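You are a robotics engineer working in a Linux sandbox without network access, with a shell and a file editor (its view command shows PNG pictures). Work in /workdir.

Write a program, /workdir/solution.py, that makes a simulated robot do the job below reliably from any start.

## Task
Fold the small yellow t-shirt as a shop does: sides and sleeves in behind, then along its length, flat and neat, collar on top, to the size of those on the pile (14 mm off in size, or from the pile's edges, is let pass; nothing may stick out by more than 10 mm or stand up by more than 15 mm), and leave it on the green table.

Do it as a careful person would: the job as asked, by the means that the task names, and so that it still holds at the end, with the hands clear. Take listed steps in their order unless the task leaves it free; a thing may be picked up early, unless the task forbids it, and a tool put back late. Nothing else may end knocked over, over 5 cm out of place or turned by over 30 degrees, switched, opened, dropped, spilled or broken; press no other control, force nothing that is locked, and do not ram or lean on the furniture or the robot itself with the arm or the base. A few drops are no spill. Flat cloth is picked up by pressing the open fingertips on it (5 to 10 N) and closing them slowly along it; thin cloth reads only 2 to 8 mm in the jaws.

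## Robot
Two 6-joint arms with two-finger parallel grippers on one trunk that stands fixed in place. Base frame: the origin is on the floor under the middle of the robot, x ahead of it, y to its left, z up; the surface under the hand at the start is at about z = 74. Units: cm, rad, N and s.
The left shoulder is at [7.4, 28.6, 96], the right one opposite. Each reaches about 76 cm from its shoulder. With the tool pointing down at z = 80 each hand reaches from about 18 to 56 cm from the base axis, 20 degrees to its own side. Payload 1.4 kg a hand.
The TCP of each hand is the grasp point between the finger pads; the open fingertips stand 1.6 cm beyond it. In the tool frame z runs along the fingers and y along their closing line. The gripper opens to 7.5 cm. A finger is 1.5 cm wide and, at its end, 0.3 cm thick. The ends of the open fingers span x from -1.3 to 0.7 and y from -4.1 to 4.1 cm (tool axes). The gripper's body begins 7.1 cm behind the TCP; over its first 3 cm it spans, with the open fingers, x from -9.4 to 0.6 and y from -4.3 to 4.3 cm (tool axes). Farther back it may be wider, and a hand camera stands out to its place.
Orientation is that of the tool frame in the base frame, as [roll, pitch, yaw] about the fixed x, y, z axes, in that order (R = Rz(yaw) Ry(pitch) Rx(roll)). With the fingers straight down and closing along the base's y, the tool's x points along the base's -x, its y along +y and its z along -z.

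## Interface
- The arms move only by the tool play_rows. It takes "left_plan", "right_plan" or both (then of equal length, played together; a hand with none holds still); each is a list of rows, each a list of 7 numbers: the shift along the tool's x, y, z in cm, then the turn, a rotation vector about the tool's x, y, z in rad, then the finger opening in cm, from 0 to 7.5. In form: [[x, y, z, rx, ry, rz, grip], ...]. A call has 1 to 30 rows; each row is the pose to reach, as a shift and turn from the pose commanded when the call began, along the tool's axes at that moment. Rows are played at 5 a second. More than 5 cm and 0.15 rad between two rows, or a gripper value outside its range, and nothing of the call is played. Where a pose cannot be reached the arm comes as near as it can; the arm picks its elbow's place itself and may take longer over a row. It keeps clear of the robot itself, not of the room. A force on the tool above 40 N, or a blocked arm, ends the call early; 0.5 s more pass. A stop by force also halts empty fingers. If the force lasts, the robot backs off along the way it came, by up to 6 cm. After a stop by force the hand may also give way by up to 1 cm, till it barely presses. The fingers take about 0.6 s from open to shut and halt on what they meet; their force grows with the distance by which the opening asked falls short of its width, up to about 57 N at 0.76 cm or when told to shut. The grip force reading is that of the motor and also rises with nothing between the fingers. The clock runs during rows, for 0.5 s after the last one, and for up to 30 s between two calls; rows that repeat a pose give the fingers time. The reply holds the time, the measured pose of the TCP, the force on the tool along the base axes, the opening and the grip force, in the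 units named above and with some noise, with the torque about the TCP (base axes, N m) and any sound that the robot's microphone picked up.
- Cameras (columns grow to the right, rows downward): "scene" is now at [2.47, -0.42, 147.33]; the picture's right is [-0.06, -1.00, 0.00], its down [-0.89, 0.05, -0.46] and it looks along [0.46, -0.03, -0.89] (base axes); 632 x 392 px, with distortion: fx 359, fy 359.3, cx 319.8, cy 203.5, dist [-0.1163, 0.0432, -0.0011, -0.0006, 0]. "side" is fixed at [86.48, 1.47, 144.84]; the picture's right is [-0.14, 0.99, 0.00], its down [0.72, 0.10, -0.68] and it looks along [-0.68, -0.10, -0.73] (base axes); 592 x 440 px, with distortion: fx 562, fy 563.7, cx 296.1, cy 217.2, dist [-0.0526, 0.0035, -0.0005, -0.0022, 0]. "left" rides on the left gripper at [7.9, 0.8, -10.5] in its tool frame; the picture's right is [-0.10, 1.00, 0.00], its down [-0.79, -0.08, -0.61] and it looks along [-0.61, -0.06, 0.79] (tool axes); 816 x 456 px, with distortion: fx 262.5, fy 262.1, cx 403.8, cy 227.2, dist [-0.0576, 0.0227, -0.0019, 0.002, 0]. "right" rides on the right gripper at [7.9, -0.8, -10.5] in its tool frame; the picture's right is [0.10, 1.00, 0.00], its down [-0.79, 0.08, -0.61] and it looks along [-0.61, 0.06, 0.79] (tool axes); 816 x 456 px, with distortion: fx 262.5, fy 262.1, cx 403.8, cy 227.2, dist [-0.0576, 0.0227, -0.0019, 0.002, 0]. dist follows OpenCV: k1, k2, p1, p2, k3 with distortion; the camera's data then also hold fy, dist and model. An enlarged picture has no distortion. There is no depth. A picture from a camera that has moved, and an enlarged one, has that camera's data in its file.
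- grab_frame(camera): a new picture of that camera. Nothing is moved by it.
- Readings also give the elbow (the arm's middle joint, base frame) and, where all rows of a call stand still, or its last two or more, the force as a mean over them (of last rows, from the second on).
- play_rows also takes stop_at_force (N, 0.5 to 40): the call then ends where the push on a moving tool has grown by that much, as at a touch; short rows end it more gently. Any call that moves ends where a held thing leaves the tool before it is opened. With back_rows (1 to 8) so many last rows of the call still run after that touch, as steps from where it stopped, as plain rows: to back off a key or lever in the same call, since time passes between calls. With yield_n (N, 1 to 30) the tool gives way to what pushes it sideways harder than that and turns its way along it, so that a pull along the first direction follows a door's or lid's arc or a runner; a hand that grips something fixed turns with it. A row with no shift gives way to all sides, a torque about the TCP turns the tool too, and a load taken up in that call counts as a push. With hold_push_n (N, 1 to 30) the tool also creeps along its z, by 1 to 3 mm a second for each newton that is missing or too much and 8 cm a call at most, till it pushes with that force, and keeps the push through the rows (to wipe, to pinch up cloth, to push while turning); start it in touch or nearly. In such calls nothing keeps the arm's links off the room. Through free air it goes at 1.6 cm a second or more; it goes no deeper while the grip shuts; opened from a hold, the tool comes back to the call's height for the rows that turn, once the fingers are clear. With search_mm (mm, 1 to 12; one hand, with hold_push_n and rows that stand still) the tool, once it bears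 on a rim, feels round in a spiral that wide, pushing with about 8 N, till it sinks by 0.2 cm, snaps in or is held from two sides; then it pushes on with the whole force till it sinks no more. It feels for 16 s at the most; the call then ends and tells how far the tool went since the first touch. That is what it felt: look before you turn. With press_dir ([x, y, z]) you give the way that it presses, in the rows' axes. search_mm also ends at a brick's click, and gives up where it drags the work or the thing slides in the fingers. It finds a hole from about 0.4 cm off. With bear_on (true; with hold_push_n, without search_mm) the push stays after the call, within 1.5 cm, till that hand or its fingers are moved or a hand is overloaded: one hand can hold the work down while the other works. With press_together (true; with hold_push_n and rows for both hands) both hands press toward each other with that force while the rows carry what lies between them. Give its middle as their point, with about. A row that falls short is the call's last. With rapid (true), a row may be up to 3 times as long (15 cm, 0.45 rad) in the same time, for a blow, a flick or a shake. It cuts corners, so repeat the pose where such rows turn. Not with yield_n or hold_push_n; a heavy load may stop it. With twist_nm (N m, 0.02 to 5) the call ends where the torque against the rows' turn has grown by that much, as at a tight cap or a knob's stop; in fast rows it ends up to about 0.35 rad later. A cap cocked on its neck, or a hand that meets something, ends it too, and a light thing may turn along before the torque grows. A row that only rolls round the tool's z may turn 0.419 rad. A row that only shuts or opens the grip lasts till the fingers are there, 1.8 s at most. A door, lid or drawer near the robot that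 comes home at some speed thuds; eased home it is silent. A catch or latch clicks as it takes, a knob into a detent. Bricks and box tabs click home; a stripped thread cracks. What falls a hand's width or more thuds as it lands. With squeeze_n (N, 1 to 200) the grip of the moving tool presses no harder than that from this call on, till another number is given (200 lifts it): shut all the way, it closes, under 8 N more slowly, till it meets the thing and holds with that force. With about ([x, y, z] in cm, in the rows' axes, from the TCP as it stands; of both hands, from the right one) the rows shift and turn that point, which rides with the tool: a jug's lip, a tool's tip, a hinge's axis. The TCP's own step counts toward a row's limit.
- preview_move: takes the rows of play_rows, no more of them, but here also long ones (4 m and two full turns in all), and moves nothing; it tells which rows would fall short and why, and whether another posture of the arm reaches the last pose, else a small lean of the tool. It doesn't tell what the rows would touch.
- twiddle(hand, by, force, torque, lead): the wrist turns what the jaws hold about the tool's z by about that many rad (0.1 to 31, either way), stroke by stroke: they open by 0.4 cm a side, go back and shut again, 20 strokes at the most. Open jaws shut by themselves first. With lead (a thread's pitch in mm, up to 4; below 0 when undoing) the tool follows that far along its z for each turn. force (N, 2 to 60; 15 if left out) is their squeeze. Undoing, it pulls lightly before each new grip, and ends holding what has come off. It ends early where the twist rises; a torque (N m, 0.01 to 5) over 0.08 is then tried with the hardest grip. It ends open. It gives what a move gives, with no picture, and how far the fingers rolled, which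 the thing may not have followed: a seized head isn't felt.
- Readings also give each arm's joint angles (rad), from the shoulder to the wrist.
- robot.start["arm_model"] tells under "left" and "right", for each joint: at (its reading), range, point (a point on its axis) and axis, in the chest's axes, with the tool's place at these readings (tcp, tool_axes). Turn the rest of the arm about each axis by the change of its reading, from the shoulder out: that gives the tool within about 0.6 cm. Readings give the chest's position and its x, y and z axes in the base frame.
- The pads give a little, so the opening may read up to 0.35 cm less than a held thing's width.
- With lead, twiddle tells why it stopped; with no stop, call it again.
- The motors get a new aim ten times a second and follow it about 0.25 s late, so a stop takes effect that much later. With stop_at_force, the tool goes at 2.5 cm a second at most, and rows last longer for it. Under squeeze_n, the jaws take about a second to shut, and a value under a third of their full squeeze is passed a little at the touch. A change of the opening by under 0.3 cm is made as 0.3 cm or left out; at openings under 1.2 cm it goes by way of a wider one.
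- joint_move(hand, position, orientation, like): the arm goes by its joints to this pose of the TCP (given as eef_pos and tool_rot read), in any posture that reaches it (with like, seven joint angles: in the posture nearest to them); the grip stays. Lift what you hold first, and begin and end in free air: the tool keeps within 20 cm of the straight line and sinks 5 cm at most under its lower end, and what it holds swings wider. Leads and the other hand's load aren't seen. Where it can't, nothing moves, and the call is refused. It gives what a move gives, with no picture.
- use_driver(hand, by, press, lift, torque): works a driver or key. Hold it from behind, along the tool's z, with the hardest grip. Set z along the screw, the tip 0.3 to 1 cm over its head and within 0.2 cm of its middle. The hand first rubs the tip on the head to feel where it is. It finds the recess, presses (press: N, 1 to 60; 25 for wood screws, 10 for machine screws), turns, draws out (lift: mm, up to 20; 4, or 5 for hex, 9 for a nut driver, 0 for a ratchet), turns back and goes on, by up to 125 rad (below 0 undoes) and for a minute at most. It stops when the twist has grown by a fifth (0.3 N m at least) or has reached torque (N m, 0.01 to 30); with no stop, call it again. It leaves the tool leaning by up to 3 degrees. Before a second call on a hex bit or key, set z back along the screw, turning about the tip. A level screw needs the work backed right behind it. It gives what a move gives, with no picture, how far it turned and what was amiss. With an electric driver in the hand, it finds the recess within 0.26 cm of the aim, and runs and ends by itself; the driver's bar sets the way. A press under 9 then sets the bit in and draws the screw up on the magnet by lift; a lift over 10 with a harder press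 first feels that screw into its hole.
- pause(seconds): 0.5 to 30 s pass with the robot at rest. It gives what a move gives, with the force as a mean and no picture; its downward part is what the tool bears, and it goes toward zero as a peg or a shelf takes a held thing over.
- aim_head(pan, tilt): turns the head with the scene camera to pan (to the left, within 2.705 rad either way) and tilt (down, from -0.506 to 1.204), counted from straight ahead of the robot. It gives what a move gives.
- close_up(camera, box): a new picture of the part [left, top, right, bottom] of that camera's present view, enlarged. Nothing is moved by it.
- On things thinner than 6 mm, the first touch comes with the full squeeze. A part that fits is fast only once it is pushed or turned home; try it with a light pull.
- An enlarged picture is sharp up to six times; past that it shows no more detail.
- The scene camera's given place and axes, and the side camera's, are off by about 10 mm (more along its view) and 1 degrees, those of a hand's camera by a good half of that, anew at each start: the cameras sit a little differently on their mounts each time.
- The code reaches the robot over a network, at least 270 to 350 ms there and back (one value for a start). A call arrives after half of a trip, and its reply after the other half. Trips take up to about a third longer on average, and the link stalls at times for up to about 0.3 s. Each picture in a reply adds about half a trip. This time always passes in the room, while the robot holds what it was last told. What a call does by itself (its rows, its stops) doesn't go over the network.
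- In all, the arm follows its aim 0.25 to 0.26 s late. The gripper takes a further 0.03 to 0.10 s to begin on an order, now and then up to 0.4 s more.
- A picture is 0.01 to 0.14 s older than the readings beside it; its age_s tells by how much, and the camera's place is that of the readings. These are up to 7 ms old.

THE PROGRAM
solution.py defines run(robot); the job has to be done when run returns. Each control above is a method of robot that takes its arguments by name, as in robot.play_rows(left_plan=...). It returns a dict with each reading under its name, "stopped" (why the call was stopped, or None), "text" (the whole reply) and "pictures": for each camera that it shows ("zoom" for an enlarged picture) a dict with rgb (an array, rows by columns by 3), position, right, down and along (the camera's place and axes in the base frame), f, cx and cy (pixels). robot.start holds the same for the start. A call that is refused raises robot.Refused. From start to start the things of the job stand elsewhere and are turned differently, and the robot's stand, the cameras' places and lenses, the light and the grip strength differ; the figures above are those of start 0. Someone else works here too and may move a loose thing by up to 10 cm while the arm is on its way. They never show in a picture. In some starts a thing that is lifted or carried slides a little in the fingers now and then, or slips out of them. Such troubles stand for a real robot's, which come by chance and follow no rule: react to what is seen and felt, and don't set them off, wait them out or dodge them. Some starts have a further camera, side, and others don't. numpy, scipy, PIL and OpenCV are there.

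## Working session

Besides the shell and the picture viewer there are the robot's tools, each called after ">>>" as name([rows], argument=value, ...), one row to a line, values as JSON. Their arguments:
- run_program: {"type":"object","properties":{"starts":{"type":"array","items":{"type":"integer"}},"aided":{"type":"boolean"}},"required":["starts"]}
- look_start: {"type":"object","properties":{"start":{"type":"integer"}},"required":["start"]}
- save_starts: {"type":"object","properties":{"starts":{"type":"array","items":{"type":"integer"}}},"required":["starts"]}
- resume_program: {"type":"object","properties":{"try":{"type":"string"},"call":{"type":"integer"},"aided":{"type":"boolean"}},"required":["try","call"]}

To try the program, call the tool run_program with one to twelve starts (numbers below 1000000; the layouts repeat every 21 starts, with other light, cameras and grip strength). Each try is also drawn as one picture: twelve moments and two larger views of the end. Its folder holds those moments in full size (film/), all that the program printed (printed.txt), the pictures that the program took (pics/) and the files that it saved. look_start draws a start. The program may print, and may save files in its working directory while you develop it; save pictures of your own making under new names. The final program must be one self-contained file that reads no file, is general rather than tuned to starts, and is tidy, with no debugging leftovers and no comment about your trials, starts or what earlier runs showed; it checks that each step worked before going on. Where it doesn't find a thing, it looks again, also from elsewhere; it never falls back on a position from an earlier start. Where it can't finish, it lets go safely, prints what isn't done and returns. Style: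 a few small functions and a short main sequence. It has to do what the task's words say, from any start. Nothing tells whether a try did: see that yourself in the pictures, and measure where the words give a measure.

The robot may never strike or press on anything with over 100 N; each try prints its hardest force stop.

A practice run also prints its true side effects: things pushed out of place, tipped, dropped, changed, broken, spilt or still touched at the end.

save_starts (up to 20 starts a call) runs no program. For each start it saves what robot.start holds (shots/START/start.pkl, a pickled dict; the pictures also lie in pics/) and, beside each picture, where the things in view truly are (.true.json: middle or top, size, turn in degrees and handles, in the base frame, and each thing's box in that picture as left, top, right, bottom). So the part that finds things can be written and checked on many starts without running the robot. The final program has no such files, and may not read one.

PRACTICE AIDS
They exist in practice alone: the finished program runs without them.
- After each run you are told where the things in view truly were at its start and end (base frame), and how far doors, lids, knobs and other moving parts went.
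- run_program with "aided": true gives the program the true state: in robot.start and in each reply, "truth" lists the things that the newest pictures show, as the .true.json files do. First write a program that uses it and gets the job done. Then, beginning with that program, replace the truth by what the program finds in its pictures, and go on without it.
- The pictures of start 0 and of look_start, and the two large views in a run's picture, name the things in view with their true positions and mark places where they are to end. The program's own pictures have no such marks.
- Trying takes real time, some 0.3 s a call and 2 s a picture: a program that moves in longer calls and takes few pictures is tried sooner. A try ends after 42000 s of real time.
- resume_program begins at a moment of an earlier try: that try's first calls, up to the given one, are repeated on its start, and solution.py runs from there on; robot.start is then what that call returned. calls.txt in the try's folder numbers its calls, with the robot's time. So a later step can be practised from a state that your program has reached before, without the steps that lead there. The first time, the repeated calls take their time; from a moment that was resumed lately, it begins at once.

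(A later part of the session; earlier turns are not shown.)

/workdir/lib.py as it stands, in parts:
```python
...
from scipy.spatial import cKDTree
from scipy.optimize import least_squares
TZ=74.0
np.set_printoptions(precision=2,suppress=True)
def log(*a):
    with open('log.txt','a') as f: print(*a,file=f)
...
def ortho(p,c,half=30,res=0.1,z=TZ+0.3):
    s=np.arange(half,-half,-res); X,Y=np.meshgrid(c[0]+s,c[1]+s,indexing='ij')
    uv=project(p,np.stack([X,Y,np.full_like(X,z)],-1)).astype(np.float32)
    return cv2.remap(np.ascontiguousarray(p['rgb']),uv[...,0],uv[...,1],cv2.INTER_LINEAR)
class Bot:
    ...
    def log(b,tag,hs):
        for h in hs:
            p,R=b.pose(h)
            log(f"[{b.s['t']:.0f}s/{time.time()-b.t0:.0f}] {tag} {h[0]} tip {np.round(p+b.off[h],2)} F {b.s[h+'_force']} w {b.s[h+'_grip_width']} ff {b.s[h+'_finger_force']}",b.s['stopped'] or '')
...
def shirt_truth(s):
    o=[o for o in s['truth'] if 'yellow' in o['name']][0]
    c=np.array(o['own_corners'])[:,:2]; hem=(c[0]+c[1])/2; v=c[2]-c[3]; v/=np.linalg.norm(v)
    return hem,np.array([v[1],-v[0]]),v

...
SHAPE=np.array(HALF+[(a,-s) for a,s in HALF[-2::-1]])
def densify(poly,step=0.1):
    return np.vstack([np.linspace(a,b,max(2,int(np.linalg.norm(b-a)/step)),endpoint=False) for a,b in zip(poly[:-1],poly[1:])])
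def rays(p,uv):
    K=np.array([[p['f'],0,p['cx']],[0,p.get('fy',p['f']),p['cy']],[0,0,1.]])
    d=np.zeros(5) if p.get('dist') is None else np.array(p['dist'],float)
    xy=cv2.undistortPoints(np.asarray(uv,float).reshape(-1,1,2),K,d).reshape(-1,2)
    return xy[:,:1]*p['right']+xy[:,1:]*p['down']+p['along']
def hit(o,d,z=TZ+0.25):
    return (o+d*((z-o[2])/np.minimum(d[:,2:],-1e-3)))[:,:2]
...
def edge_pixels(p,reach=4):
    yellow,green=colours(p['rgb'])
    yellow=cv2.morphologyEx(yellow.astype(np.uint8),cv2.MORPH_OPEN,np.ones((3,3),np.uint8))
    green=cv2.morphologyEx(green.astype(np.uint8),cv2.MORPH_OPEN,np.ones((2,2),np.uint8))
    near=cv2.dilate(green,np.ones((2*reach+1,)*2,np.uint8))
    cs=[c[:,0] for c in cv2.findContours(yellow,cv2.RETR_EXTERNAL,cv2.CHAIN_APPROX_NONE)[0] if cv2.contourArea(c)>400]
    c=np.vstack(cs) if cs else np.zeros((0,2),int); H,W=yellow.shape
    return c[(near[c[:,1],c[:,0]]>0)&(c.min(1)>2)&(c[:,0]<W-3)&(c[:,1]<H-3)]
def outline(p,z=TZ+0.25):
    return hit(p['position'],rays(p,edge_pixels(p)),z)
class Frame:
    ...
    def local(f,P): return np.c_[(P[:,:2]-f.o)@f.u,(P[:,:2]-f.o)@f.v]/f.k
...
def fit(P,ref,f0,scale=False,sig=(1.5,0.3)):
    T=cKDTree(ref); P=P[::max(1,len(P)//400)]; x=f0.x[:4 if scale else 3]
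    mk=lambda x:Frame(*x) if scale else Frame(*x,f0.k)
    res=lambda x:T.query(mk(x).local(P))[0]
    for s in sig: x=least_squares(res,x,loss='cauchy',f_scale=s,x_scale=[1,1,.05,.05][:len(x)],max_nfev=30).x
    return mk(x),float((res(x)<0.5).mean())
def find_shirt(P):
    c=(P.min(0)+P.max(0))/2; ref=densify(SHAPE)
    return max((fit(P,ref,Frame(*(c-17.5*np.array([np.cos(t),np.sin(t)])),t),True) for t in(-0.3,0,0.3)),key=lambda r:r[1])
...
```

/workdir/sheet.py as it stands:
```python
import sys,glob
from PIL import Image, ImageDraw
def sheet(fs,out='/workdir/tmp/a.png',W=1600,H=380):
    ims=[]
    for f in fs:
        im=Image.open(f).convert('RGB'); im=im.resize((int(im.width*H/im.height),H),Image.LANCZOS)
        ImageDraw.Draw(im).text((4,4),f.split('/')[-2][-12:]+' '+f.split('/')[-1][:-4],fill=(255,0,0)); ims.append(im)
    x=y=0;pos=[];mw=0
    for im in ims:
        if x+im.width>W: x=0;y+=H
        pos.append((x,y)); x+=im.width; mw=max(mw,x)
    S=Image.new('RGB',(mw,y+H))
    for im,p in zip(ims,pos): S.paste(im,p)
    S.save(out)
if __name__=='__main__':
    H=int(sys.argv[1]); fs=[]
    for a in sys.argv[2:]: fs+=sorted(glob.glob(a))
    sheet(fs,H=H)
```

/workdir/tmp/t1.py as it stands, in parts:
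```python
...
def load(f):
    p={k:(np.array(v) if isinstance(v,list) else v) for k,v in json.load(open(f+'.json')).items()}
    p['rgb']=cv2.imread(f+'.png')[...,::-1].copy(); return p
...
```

View /workdir/tmp/a.png

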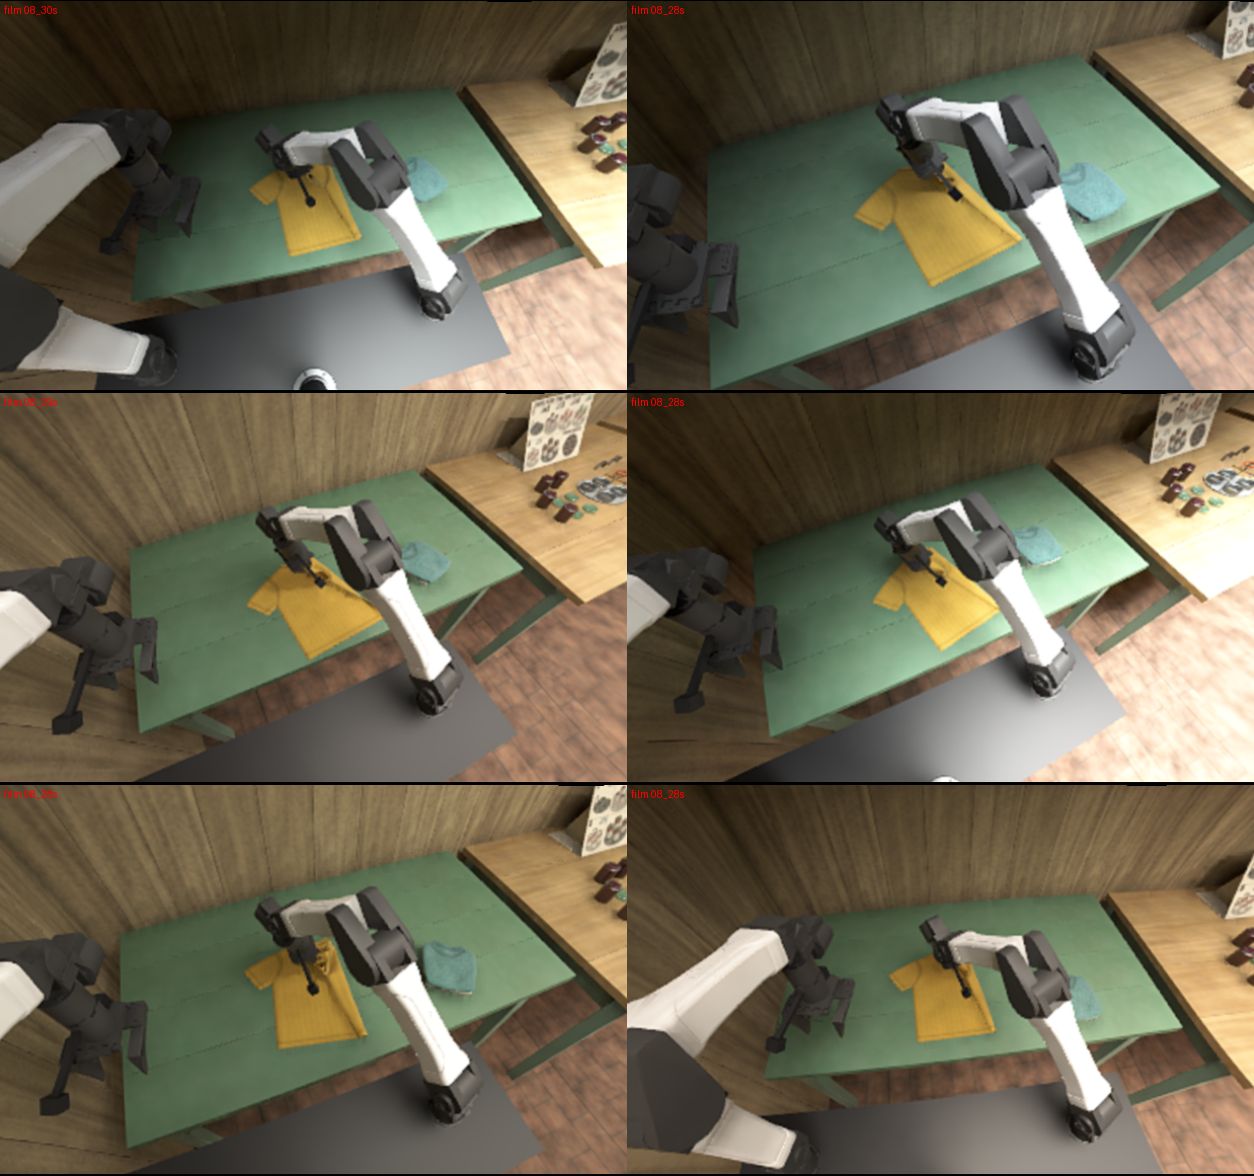

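```bash
cd /workdir && cat > tmp/t5.py <<'E'
import json,glob,numpy as np
XE={**{k:25 for k in(1,2,8,15,19)},**{k:30 for k in(0,3,4,7,9,12,13,14,16,17,18)},**{k:35 for k in(5,6,10,11)}}
for k in range(20):
    T=[]
    for f in glob.glob(f'shots/{k}/pics/*.true.json'):
        t=json.load(open(f)); T+=t if isinstance(t,list) else t.get('things',[])
    o=[o for o in T if 'yellow' in o['name']][0]; p=[o for o in T if 'teal' in o['name']]
    c=np.array(o['own_corners'])[:,:2]; hem=(c[0]+c[1])/2; v=c[2]-c[3]; v/=np.linalg.norm(v)
    if k==0: print(o,p[0],set(x['name'] for x in T))
    print(k,XE[k],hem.round(1),round(np.degrees(np.arctan2(-v[0],v[1]))),[{a:q[a] for a in q if a in('middle','turn','top','turn_deg')} for q in p[:1]], sorted(set(x['name'] for x in T if 'shirt' not in x['name'])))
E
python3 tmp/t5.py; cat kin.py | head -50; cat tmp/t1.py | head -20
```

```text
{'name': 'small yellow t-shirt', 'centre': [52.1, -21.9, 74.2], 'corners': [[58.6, -0.2, 74.3], [32.5, -10.4, 74.5], [35.4, -37.2, 74.2], [63.0, -41.7, 74.3]], 'top_z': 74.9, 'own_corners': [[35.4, -37.2, 74.2], [32.5, -10.4, 74.5], [58.6, -0.2, 74.3], [63.0, -41.7, 74.3]], 'lies_open': 1.0, 'neck': [68.1, -20.2, 74.2], 'box': [-6, 255, 317, 445]} {'name': 'folded teal t-shirt', 'centre': [41.4, -57.4, 77.0], 'size': [16.3, 17.8, 2.0], 'yaw': -83.0, 'tilt': 0, 'foot_top_z': [76.0, 78.0], 'box': [-6, 219, 20, 295]} {'folded teal t-shirt', 'small yellow t-shirt', 'green table', 'folded white t-shirt'}
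0 30 [ 34.  -23.8] 6 [{}] ['green table']
1 25 [ 28.5 -25.2] 9 [] ['green table']
2 25 [ 31.8 -14.9] -14 [{}] ['green table']
3 30 [34.6 -5.6] -7 [] ['green table']
4 30 [ 30.8 -23.4] 6 [] ['green table']
5 35 [ 39.  -23.6] 4 [] ['green table']
6 35 [ 40.2 -25.3] 13 [{}] ['green table']
7 30 [ 33.2 -12.4] 2 [] ['green table']
8 25 [ 29.6 -17.6] -9 [{}] ['green table']
9 30 [ 34.4 -16. ] 0 [] ['green table']
10 35 [ 41.8 -13.8] -4 [{}] ['green table']
11 35 [ 38.  -24.9] 11 [{}] ['green table']
12 30 [34.8 -6. ] -2 [] ['green table']
13 30 [36.7 -8. ] -4 [] ['green table']
14 30 [38.9 -4.1] -7 [{}] ['green table']
15 25 [ 27.2 -12.5] 8 [{}] ['green table']
16 30 [ 31.8 -11.6] -1 [] ['green table']
17 30 [38.  -7.8] -2 [{}] ['green table']
18 30 [35.1 -6.8] -2 [] ['green table']
19 25 [ 27.8 -10.8] 0 [{}] ['green table']
import numpy as np, pickle
from scipy.spatial.transform import Rotation as Rot
class Arm:
    def __init__(s, m, chest=(0,0,96.0)):
        idx=[0,1,3,4,5,6]
        s.at=np.array(m['at'])[idx]; s.rng=np.array(m['range'])[idx]
        s.p=np.array(m['point'])[idx]+chest; s.a=np.array(m['axis'])[idx]; s.a/=np.linalg.norm(s.a,axis=1)[:,None]
        s.tcp=np.array(m['tcp'])+chest; s.R=np.array(m['tool_axes']).T
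    def fk(s,q,jac=False):
        R=np.eye(3); t=np.zeros(3); P=[];A=[]
        for p,a,d in zip(s.p,s.a,q-s.at):
            P.append(R@p+t);A.append(R@a)
            Ri=Rot.from_rotvec(a*d).as_matrix()
            t=t+R@(p-Ri@p); R=R@Ri
        x=R@s.tcp+t
        if jac:
            P=np.array(P);A=np.array(A)
            return x,R@s.R,np.vstack([np.cross(A,x-P).T,A.T]),P
        return x,R@s.R
    def ik(s,x,R,q=None,n=60):
        q=s.at.copy() if q is None else q.copy()
        for i in range(n):
            xx,RR,J,_=s.fk(q,True)
            e=np.r_[x-xx,20*Rot.from_matrix(R@RR.T).as_rotvec()]
            if np.linalg.norm(e)<0.02: break
            J=J*np.array([1,1,1,20,20,20])[:,None]
            d=np.linalg.solve(J.T@J+1.0*np.eye(6),J.T@e)
            d*=min(1,0.4/np.abs(d).max())
            q=np.clip(q+d,s.rng[:,0],s.rng[:,1])
        return q,np.linalg.norm(e)
def tool(az,tilt):
    return Rot.from_euler('z',az).as_matrix()@Rot.from_euler('y',-tilt).as_matrix()@np.diag([-1.,1,-1])
def load(s=0):
    d=pickle.load(open(f'/workdir/shots/{s}/start.pkl','rb'))
    return {h:Arm(d['arm_model'][h]) for h in('left','right')}
if __name__=='__main__':
    A=load()['right']
    for z in (75.5,82,90):
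      for tilt in range(-15,90,15):
        ok=[]
        q=None
        for r in np.arange(20,80,1.0):
            q,e=A.ik(np.array([6+r,-30,z]),tool(0,np.radians(tilt)),q)
            if e<0.1: ok.append(r); qq=q
        print(z,tilt,(min(ok),max(ok),np.round(qq,2)) if ok else None)
import sys; sys.path.insert(0,'/workdir')
from lib import *
import json,pickle
def load(f):
    p={k:(np.array(v) if isinstance(v,list) else v) for k,v in json.load(open(f+'.json')).items()}
    p['rgb']=cv2.imread(f+'.png')[...,::-1].copy(); return p
if __name__=='__main__':
    p=load('/workdir/runs/005_start19/pics/004_zoom')
    im=ortho(p,(45,-11),26,0.05)
    f=cv2.GaussianBlur(im.astype(np.float32),(0,0),1.5)
    m=((f[...,0]>f[...,1]*0.98)&(f[...,2]<0.62*f[...,1])).astype(np.uint8)
    c=max(cv2.findContours(m,cv2.RETR_EXTERNAL,cv2.CHAIN_APPROX_NONE)[0],key=len)
    a=cv2.approxPolyDP(c,4,True)[:,0]
    print(np.round(np.c_[45+26-a[:,1]*0.05,-11+26-a[:,0]*0.05],1))
    for s in range(20):
        d=pickle.load(open(f'/workdir/shots/{s}/start.pkl','rb'))
        o=[o for o in json.load(open(f'/workdir/shots/{s}/pics/000_scene.true.json'))['things'] if 'yellow' in o['name']][0]
        hem,u,v=shirt_truth({'truth':[o]})
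        out=[]
        for cam in('scene','right','left'):
```

```bash
cd /workdir && cat > tmp/t5.py <<'E'
import json,glob,numpy as np
XE={**{k:25 for k in(1,2,8,15,19)},**{k:30 for k in(0,3,4,7,9,12,13,14,16,17,18)},**{k:35 for k in(5,6,10,11)}}
for k in range(20):
    T=[]
    for f in glob.glob(f'shots/{k}/pics/*.true.json'):
        t=json.load(open(f)); T+=t if isinstance(t,list) else t.get('things',[])
    o=[o for o in T if 'yellow' in o['name']][0]; p=[o for o in T if 'teal' in o['name'] or 'white' in o['name']]; tb=[o for o in T if 'table' in o['name']][0]
    c=np.array(o['own_corners'])[:,:2]; hem=(c[0]+c[1])/2; v=c[2]-c[3]; v/=np.linalg.norm(v)
    print(k,XE[k],hem.round(1),round(np.degrees(np.arctan2(-v[0],v[1]))),[(q['centre'],q['yaw'],q['size']) for q in p[:1]], tb['centre'],tb.get('size'))
E
python3 tmp/t5.py; grep -h "teal" runs/009_start*/printed.txt | head -3; ls shots/5/pics; python3 sheet.py 392 'shots/5/pics/000_scene.png' 'shots/6/pics/000_scene.png' 'shots/10/pics/000_scene.png' 'shots/11/pics/000_scene.png'
```

```text
000_left.json
000_left.png
000_left.true.json
000_right.json
000_right.png
000_right.true.json
000_scene.json
000_scene.png
000_scene.true.json
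000_side.json
000_side.png
000_side.true.jsonTraceback (most recent call last):
  File "/workdir/tmp/t5.py", line 9, in <module>
    print(k,XE[k],hem.round(1),round(np.degrees(np.arctan2(-v[0],v[1]))),[(q['centre'],q['yaw'],q['size']) for q in p[:1]], tb['centre'],tb.get('size'))
                                                                                                                            ~~^^^^^^^^^^
KeyError: 'centre'
```

View /workdir/tmp/a.png

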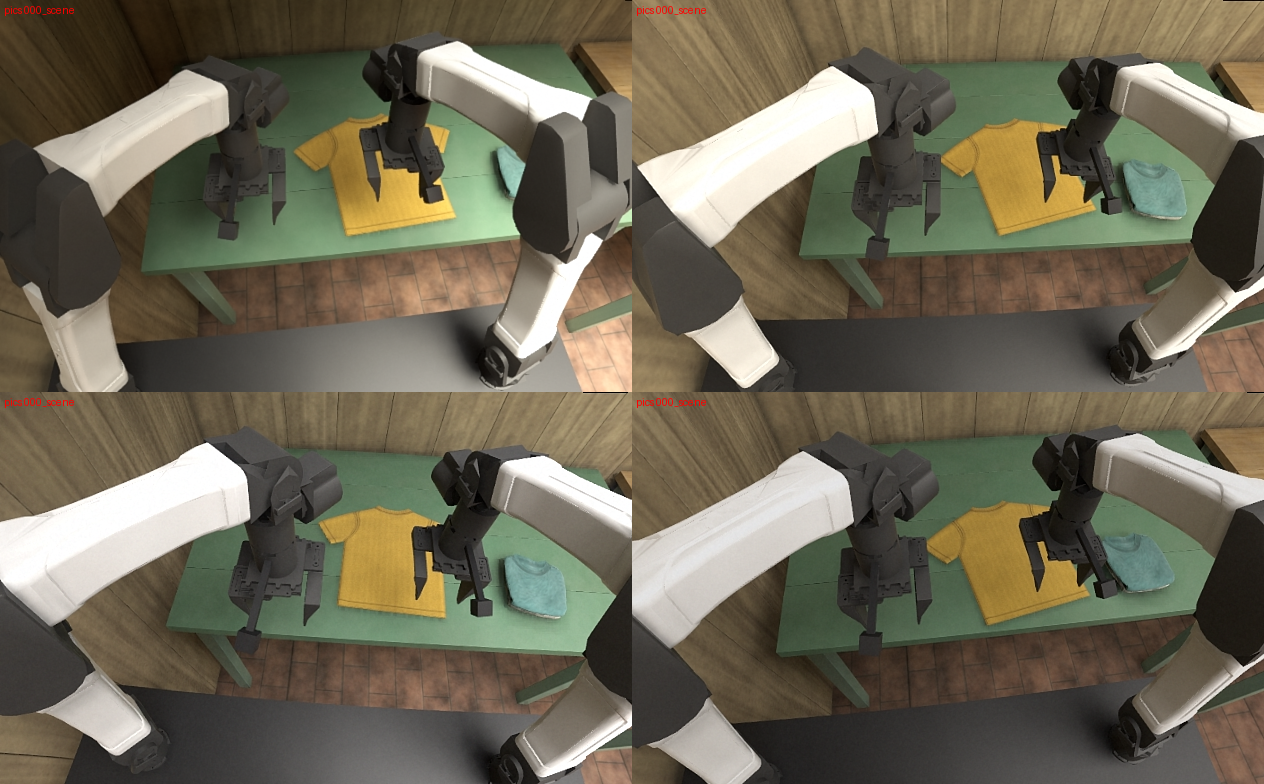

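```bash
cd /workdir && sed -i "s/, tb\['centre'\],tb.get('size'))/, {a:tb[a] for a in tb if a not in('name','box')} if k in(0,5,10,14) else '')/" tmp/t5.py && python3 tmp/t5.py
```

```text
0 30 [ 34.  -23.8] 6 [([41.4, -57.4, 77.0], -83.0, [16.3, 17.8, 2.0])] {'top': [64.0, -30.0, 74.0], 'size': [130.0, 68.0], 'yaw': -90.0}
1 25 [ 28.5 -25.2] 9 [] 
2 25 [ 31.8 -14.9] -14 [([40.6, -57.6, 77.0], -125.0, [16.3, 17.8, 2.0])] 
3 30 [34.6 -5.6] -7 [] 
4 30 [ 30.8 -23.4] 6 [] 
5 35 [ 39.  -23.6] 4 [] {'top': [69.0, -30.0, 74.0], 'size': [130.0, 68.0], 'yaw': -90.0}
6 35 [ 40.2 -25.3] 13 [([48.0, -54.6, 77.0], -101.0, [16.3, 17.8, 2.0])] 
7 30 [ 33.2 -12.4] 2 [] 
8 25 [ 29.6 -17.6] -9 [([39.5, -60.0, 77.0], -57.0, [16.3, 17.8, 2.0])] 
9 30 [ 34.4 -16. ] 0 [] 
10 35 [ 41.8 -13.8] -4 [([51.1, -51.1, 77.0], -101.0, [16.3, 17.8, 2.0])] {'top': [69.0, -25.0, 74.0], 'size': [130.0, 68.0], 'yaw': -90.0}
11 35 [ 38.  -24.9] 11 [([47.9, -51.8, 77.0], -85.0, [16.3, 17.8, 2.0])] 
12 30 [34.8 -6. ] -2 [] 
13 30 [36.7 -8. ] -4 [] 
14 30 [38.9 -4.1] -7 [([45.5, -41.8, 77.0], -121.0, [16.3, 17.8, 2.0])] {'top': [64.0, -15.0, 74.0], 'size': [130.0, 68.0], 'yaw': -90.0}
15 25 [ 27.2 -12.5] 8 [([38.4, -41.5, 77.0], -92.0, [16.3, 17.8, 2.0])] 
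16 30 [ 31.8 -11.6] -1 [] 
17 30 [38.  -7.8] -2 [([42.1, -50.4, 77.0], -87.0, [16.3, 17.8, 2.0])] 
18 30 [35.1 -6.8] -2 [] 
19 25 [ 27.8 -10.8] 0 [([45.8, -46.3, 77.0], -70.0, [16.3, 17.8, 2.0])] 
```

```bash
cd /workdir && cat > tmp/t6.py <<'E'
import sys; sys.path.insert(0,'/workdir/tmp')
from t1 import *
import glob
ims=[]
for d in sorted(glob.glob('/workdir/runs/009_start*')):
    p=load(d+'/pics/003_scene'); im=ortho(p,(55,-25),45,0.25,TZ)
    f=cv2.GaussianBlur(im.astype(np.float32),(0,0),1)+1
    cv2.putText(im,d[-8:],(5,15),0,0.5,(255,0,0))
    ims.append(im[60:330])
cv2.imwrite('/workdir/tmp/a.png',np.vstack([np.hstack(ims[i:i+4]) for i in(0,4,8)])[...,::-1])
E
python3 tmp/t6.py
```

```text
(no output)
```

View /workdir/tmp/a.png

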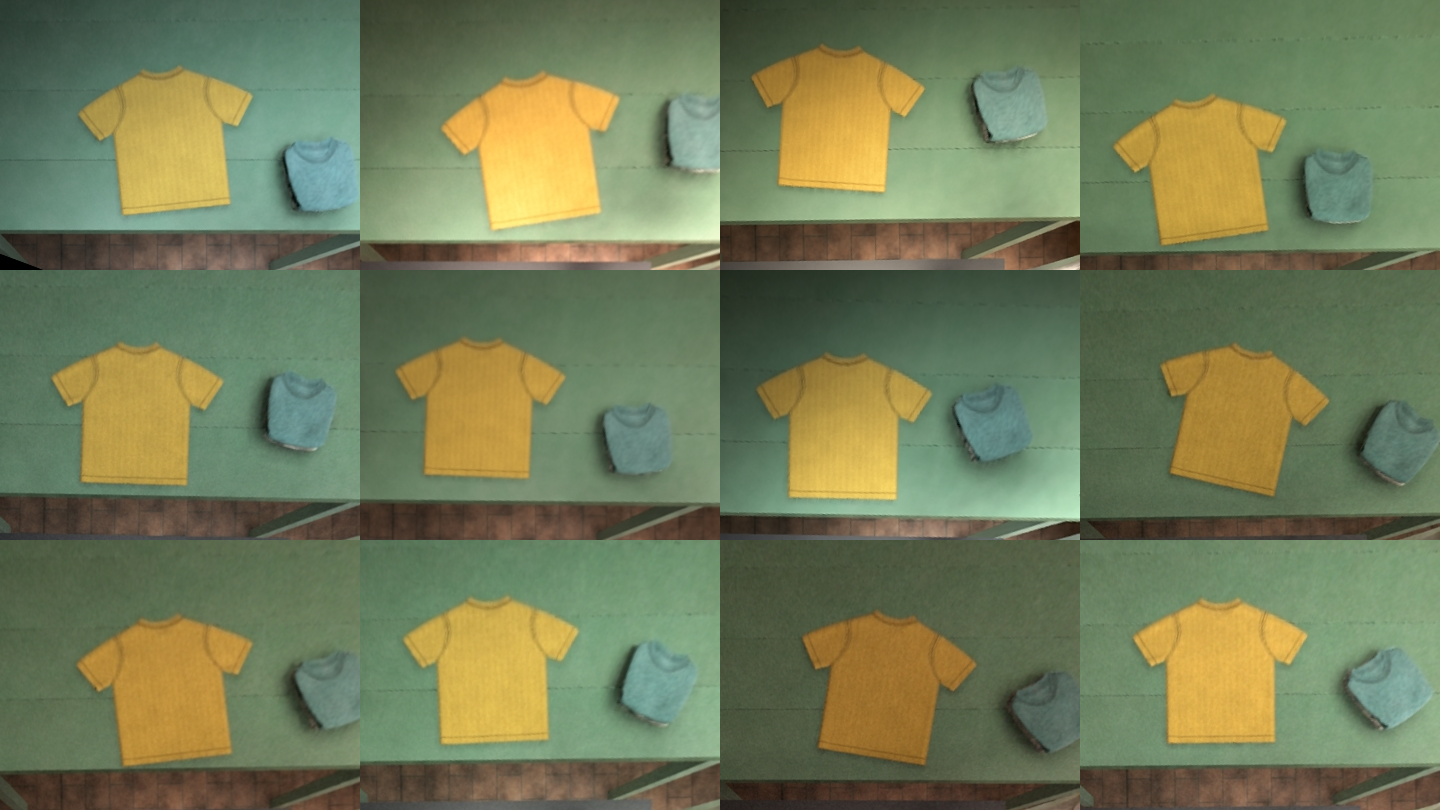

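```bash
cd /workdir && cat >> lib.py <<'E'

def table_map(p,F,res=0.25):
    """near edge of the table (x) and the points of the pile's top"""
    c=F(17,-12)[:2]; im=cv2.GaussianBlur(ortho(p,c,55,res,TZ).astype(np.float32),(0,0),1.2)+2
    s=np.arange(55,-55,-res); X,Y=np.meshgrid(c[0]+s,c[1]+s,indexing='ij')
    red,blue=np.log(im[...,0]/im[...,1]),np.log(im[...,2]/im[...,1]); seen=im.max(2)>20
    top=seen&(X>F.o[0])&(X<F.o[0]+35)&(np.abs(Y-F.o[1])<30)&(red<0); r0,b0=np.median(red[top]),np.median(blue[top])
    table=(seen&(red<r0+0.15))|(blue<b0-0.25)
    band=np.abs(Y[0]-F.o[1])<16; front=X[:,0]<F.o[0]+6
    edge=X[front,0][np.argmin(table[front][:,band].mean(1)>0.5)]
    other=(seen&(blue>b0+0.11)&(red<r0+0.1)&(X>edge+3)&(X<edge+45)&(Y<F.o[1])).astype(np.uint8)
    n,lab,st,_=cv2.connectedComponentsWithStats(cv2.morphologyEx(other,cv2.MORPH_OPEN,np.ones((7,7),np.uint8)))
    if n<2: return edge,None
    k=lab==1+st[1:,4].argmax(); o=p['position']
    return edge,hit(o,np.c_[X[k],Y[k],np.full(k.sum(),TZ)]-o,TZ+3.5)
E
cat > tmp/t6.py <<'E'
import sys; sys.path.insert(0,'/workdir/tmp')
from t1 import *
import glob
XE={**{k:25 for k in(1,2,8,15,19)},**{k:30 for k in(0,3,4,7,9,12,13,14,16,17,18)},**{k:35 for k in(5,6,10,11)}}
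for d in sorted(glob.glob('/workdir/runs/009_start*')):
    k=int(d.split('start')[1]); p=load(d+'/pics/003_scene'); F,q=find_shirt(outline(load(d+'/pics/004_zoom'),TZ+0.4))
    o=[o for o in json.load(open(f'/workdir/shots/{k}/pics/000_scene.true.json'))['things'] if 'yellow' in o['name']][0]
    hem,u,v=shirt_truth({'truth':[o]})
    e,P=table_map(p,F); r=cv2.minAreaRect(P.astype(np.float32))
    print(k,F.x.round(3),'gap meas',round(F.o[0]-e,1),'true',round(hem[0]-XE[k],1),'diff',round(F.o[0]-e-hem[0]+XE[k],1),'pile',np.round(r[0],1),np.round(r[1],1),P[:,1].max().round(1))
E
python3 tmp/t6.py
```

```text
0 [ 32.51 -23.8    0.11   0.98] gap meas 5.6 true 4.0 diff 1.7 pile [ 39.5 -57.5] [16.5 16.4] -49.0
1 [ 29.5  -26.38   0.16   1.03] gap meas 4.8 true 3.5 diff 1.3 pile [ 49.5 -62.7] [16.2 17.9] -54.6
13 [37.65 -7.68 -0.07  1.  ] gap meas 8.4 true 6.7 diff 1.7 pile [ 56.6 -50.3] [17.4 16. ] -41.5
15 [ 25.33 -13.53   0.14   0.99] gap meas 3.5 true 2.1 diff 1.4 pile [ 36.5 -42.5] [16.  16.9] -34.5
16 [ 31.45 -13.31  -0.03   0.98] gap meas 3.2 true 1.8 diff 1.5 pile [ 47.5 -52.3] [15.9 16.9] -44.7
18 [33.19 -8.98 -0.04  0.96] gap meas 6.3 true 5.1 diff 1.2 pile [ 40.8 -47. ] [16.4 16.1] -38.8
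19 [ 27.86 -10.42  -0.02   1.  ] gap meas 0.0 true 2.9 diff -2.8 pile [ 44.8 -46. ] [16.9 16. ] -37.0
2 [ 31.08 -15.22  -0.22   0.99] gap meas 8.0 true 6.8 diff 1.2 pile [ 40.1 -57.1] [15.9 17.2] -48.2
4 [ 29.7  -24.05   0.12   1.01] gap meas 2.2 true 0.9 diff 1.4 pile [ 45.7 -61. ] [17.6 16.5] -51.4
7 [ 34.37 -13.57   0.04   1.  ] gap meas 5.0 true 3.2 diff 1.7 pile [ 47.2 -51.8] [16.2 17.6] -43.3
8 [ 30.62 -17.67  -0.16   1.01] gap meas 6.0 true 4.6 diff 1.4 pile [ 40.6 -60.8] [17.7 16.8] -50.6
9 [ 34.19 -15.1    0.01   1.  ] gap meas -0.1 true 4.5 diff -4.5 pile [ 46.2 -54.7] [17.3 16.5] -44.8
```

```bash
cd /workdir && python3 - <<'E'
s=open('lib.py').read()
s=s.replace("edge=X[front,0][np.argmin(table[front][:,band].mean(1)>0.5)]","edge=X[front,0][np.argmin(median_filter(table[front][:,band].mean(1),11)>0.5)]+1.45")
s=s.replace("from scipy.optimize import least_squares","from scipy.optimize import least_squares\nfrom scipy.ndimage import median_filter")
s+='''
def corrected(p,about,x):
    Q=Rot.from_rotvec(x[3:]); return {**p,'position':about+x[:3]+Q.apply(p['position']-about),**{k:Q.apply(p[k]) for k in('right','down','along')}}
def calibrate(p,F):
    """height and lean of the head camera, from the known outline of the flat shirt"""
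    d=rays(p,edge_pixels(p)); d=d[::max(1,len(d)//400)]; T=cKDTree(densify(SHAPE)); c=F(17,0); arm=p['position']-c
    sd=np.array([2,2,1.5,.025,.025,.03]); G=Frame(*(c[:2]-17*F.u),F.th)
    def res(x):
        Q=Rot.from_rotvec(x[3:]); return T.query(G.local(hit(c+x[:3]+Q.apply(arm),Q.apply(d),TZ+0.4)))[0]
    x=least_squares(lambda x:np.r_[np.sqrt(np.log1p((res(x)/0.2)**2)*150/len(d)),x/sd],np.zeros(6),x_scale=sd,max_nfev=40).x
    log('   calib',x[:3],np.degrees(x[3:]),np.median(res(x)).round(3),(res(x)<0.3).mean().round(2))
    return c,x
'''
open('lib.py','w').write(s)
E
cat > tmp/t6.py <<'E'
import sys; sys.path.insert(0,'/workdir/tmp')
from t1 import *
import lib; lib.log=print
import glob
XE={**{k:25 for k in(1,2,8,15,19)},**{k:30 for k in(0,3,4,7,9,12,13,14,16,17,18)},**{k:35 for k in(5,6,10,11)}}
A=[]
for d in sorted(glob.glob('/workdir/runs/009_start*')):
    k=int(d.split('start')[1]); p=load(d+'/pics/003_scene'); z=load(d+'/pics/004_zoom'); F,q=find_shirt(outline(z,TZ+0.4))
    t=time.time(); c,x=calibrate(z,F); t=time.time()-t
    p=corrected(p,c,x); P=outline(corrected(z,c,x),TZ+0.4); F,q=fit(P,densify(SHAPE),Frame(*F.x[:3]))
    A.append(F.local(P))
    o=[o for o in json.load(open(f'/workdir/shots/{k}/pics/000_scene.true.json'))['things'] if 'yellow' in o['name']][0]
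    hem,u,v=shirt_truth({'truth':[o]})
    e,P=table_map(p,F); r=cv2.minAreaRect(P.astype(np.float32))
    print(k,round(t,2),F.x.round(3),hem,'diff',round(F.o[0]-e-hem[0]+XE[k],1),'pile',np.round(r[0],1),np.round(r[1],1),P[:,1].max().round(1))
im=np.full((800,1000,3),255,np.uint8)
for P in A:
    for a,s in P: im[int(760-a*20),int(500-s*20)]=(200,100,0)
for a,s in densify(SHAPE,0.05): im[int(760-a*20),int(500-s*20)]=(0,0,255)
cv2.imwrite('/workdir/tmp/a.png',im)
E
python3 tmp/t6.py
```

```text
   calib [-0.47  0.16  0.66] [ 0.43 -1.28  0.26] 0.068 0.89
0 0.09 [ 32.26 -23.82   0.11   1.  ] [ 33.95 -23.8 ] diff 0.4 pile [ 39.4 -57.7] [17.1 16.3] -49.0
   calib [ 1.02 -0.44 -1.66] [1.11 0.55 0.28] 0.065 0.91
1 0.06 [ 29.99 -26.3    0.16   1.  ] [ 28.5 -25.2] diff -0.1 pile [ 49.1 -61.1] [15.5 17.1] -53.4
   calib [-0.15  0.03  0.22] [-0.23 -0.22 -0.06] 0.059 0.93
13 0.05 [37.59 -7.68 -0.07  1.  ] [36.7 -8. ] diff 0.2 pile [ 56.5 -50.5] [17.3 16.4] -41.5
   calib [-0.01 -0.03 -0.04] [ 0.9  -1.3   0.32] 0.06 0.93
15 0.07 [ 25.26 -13.54   0.14   1.  ] [ 27.15 -12.55] diff -0.2 pile [ 36.4 -42.2] [15.7 16.9] -34.4
   calib [-0.91  0.2   1.42] [ 0.56 -0.73  0.19] 0.067 0.92
16 0.1 [ 31.08 -13.3   -0.03   1.  ] [ 31.75 -11.6 ] diff 0.2 pile [ 47.5 -52.9] [16.  17.4] -45.2
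   calib [-1.39  0.2   2.04] [ 0.42 -1.36  0.17] 0.061 0.93
18 0.08 [32.6  -8.96 -0.04  1.  ] [35.1  -6.85] diff 0.2 pile [ 40.2 -47.9] [16.9 16.2] -39.8
   calib [ 0.02  0.02 -0.03] [-0.68 -0.08 -0.17] 0.068 0.92
19 0.04 [ 27.86 -10.42  -0.02   1.  ] [ 27.85 -10.85] diff 0.2 pile [ 45.  -46.3] [17.  16.1] -37.0
   calib [-0.44  0.12  0.65] [ 0.58 -1.14  0.33] 0.066 0.93
2 0.05 [ 30.85 -15.17  -0.22   1.  ] [ 31.75 -14.9 ] diff -0.2 pile [ 39.9 -57.2] [15.9 17.4] -48.1
   calib [ 0.66 -0.28 -1.11] [ 0.78 -1.05  0.32] 0.062 0.94
4 0.06 [ 29.89 -24.02   0.12   1.  ] [ 30.85 -23.45] diff -0.1 pile [ 45.4 -60. ] [17.1 16.2] -50.8
   calib [ 0.04 -0.02 -0.05] [0.57 0.03 0.21] 0.068 0.91
7 0.05 [ 34.41 -13.58   0.04   1.  ] [ 33.25 -12.45] diff 0.3 pile [ 47.1 -51.5] [16.1 17.4] -43.1
   calib [ 0.57 -0.23 -0.93] [ 0.67 -0.36  0.22] 0.069 0.92
8 0.1 [ 30.83 -17.71  -0.16   1.  ] [ 29.65 -17.65] diff -0.2 pile [ 40.5 -59.9] [17.4 16.3] -50.0
   calib [-0.09  0.02  0.14] [ 0.15 -0.12  0.05] 0.063 0.93
9 0.04 [ 34.16 -15.1    0.01   1.  ] [ 34.45 -15.95] diff 0.2 pile [ 46.2 -54.7] [17.5 16.4] -44.8
```

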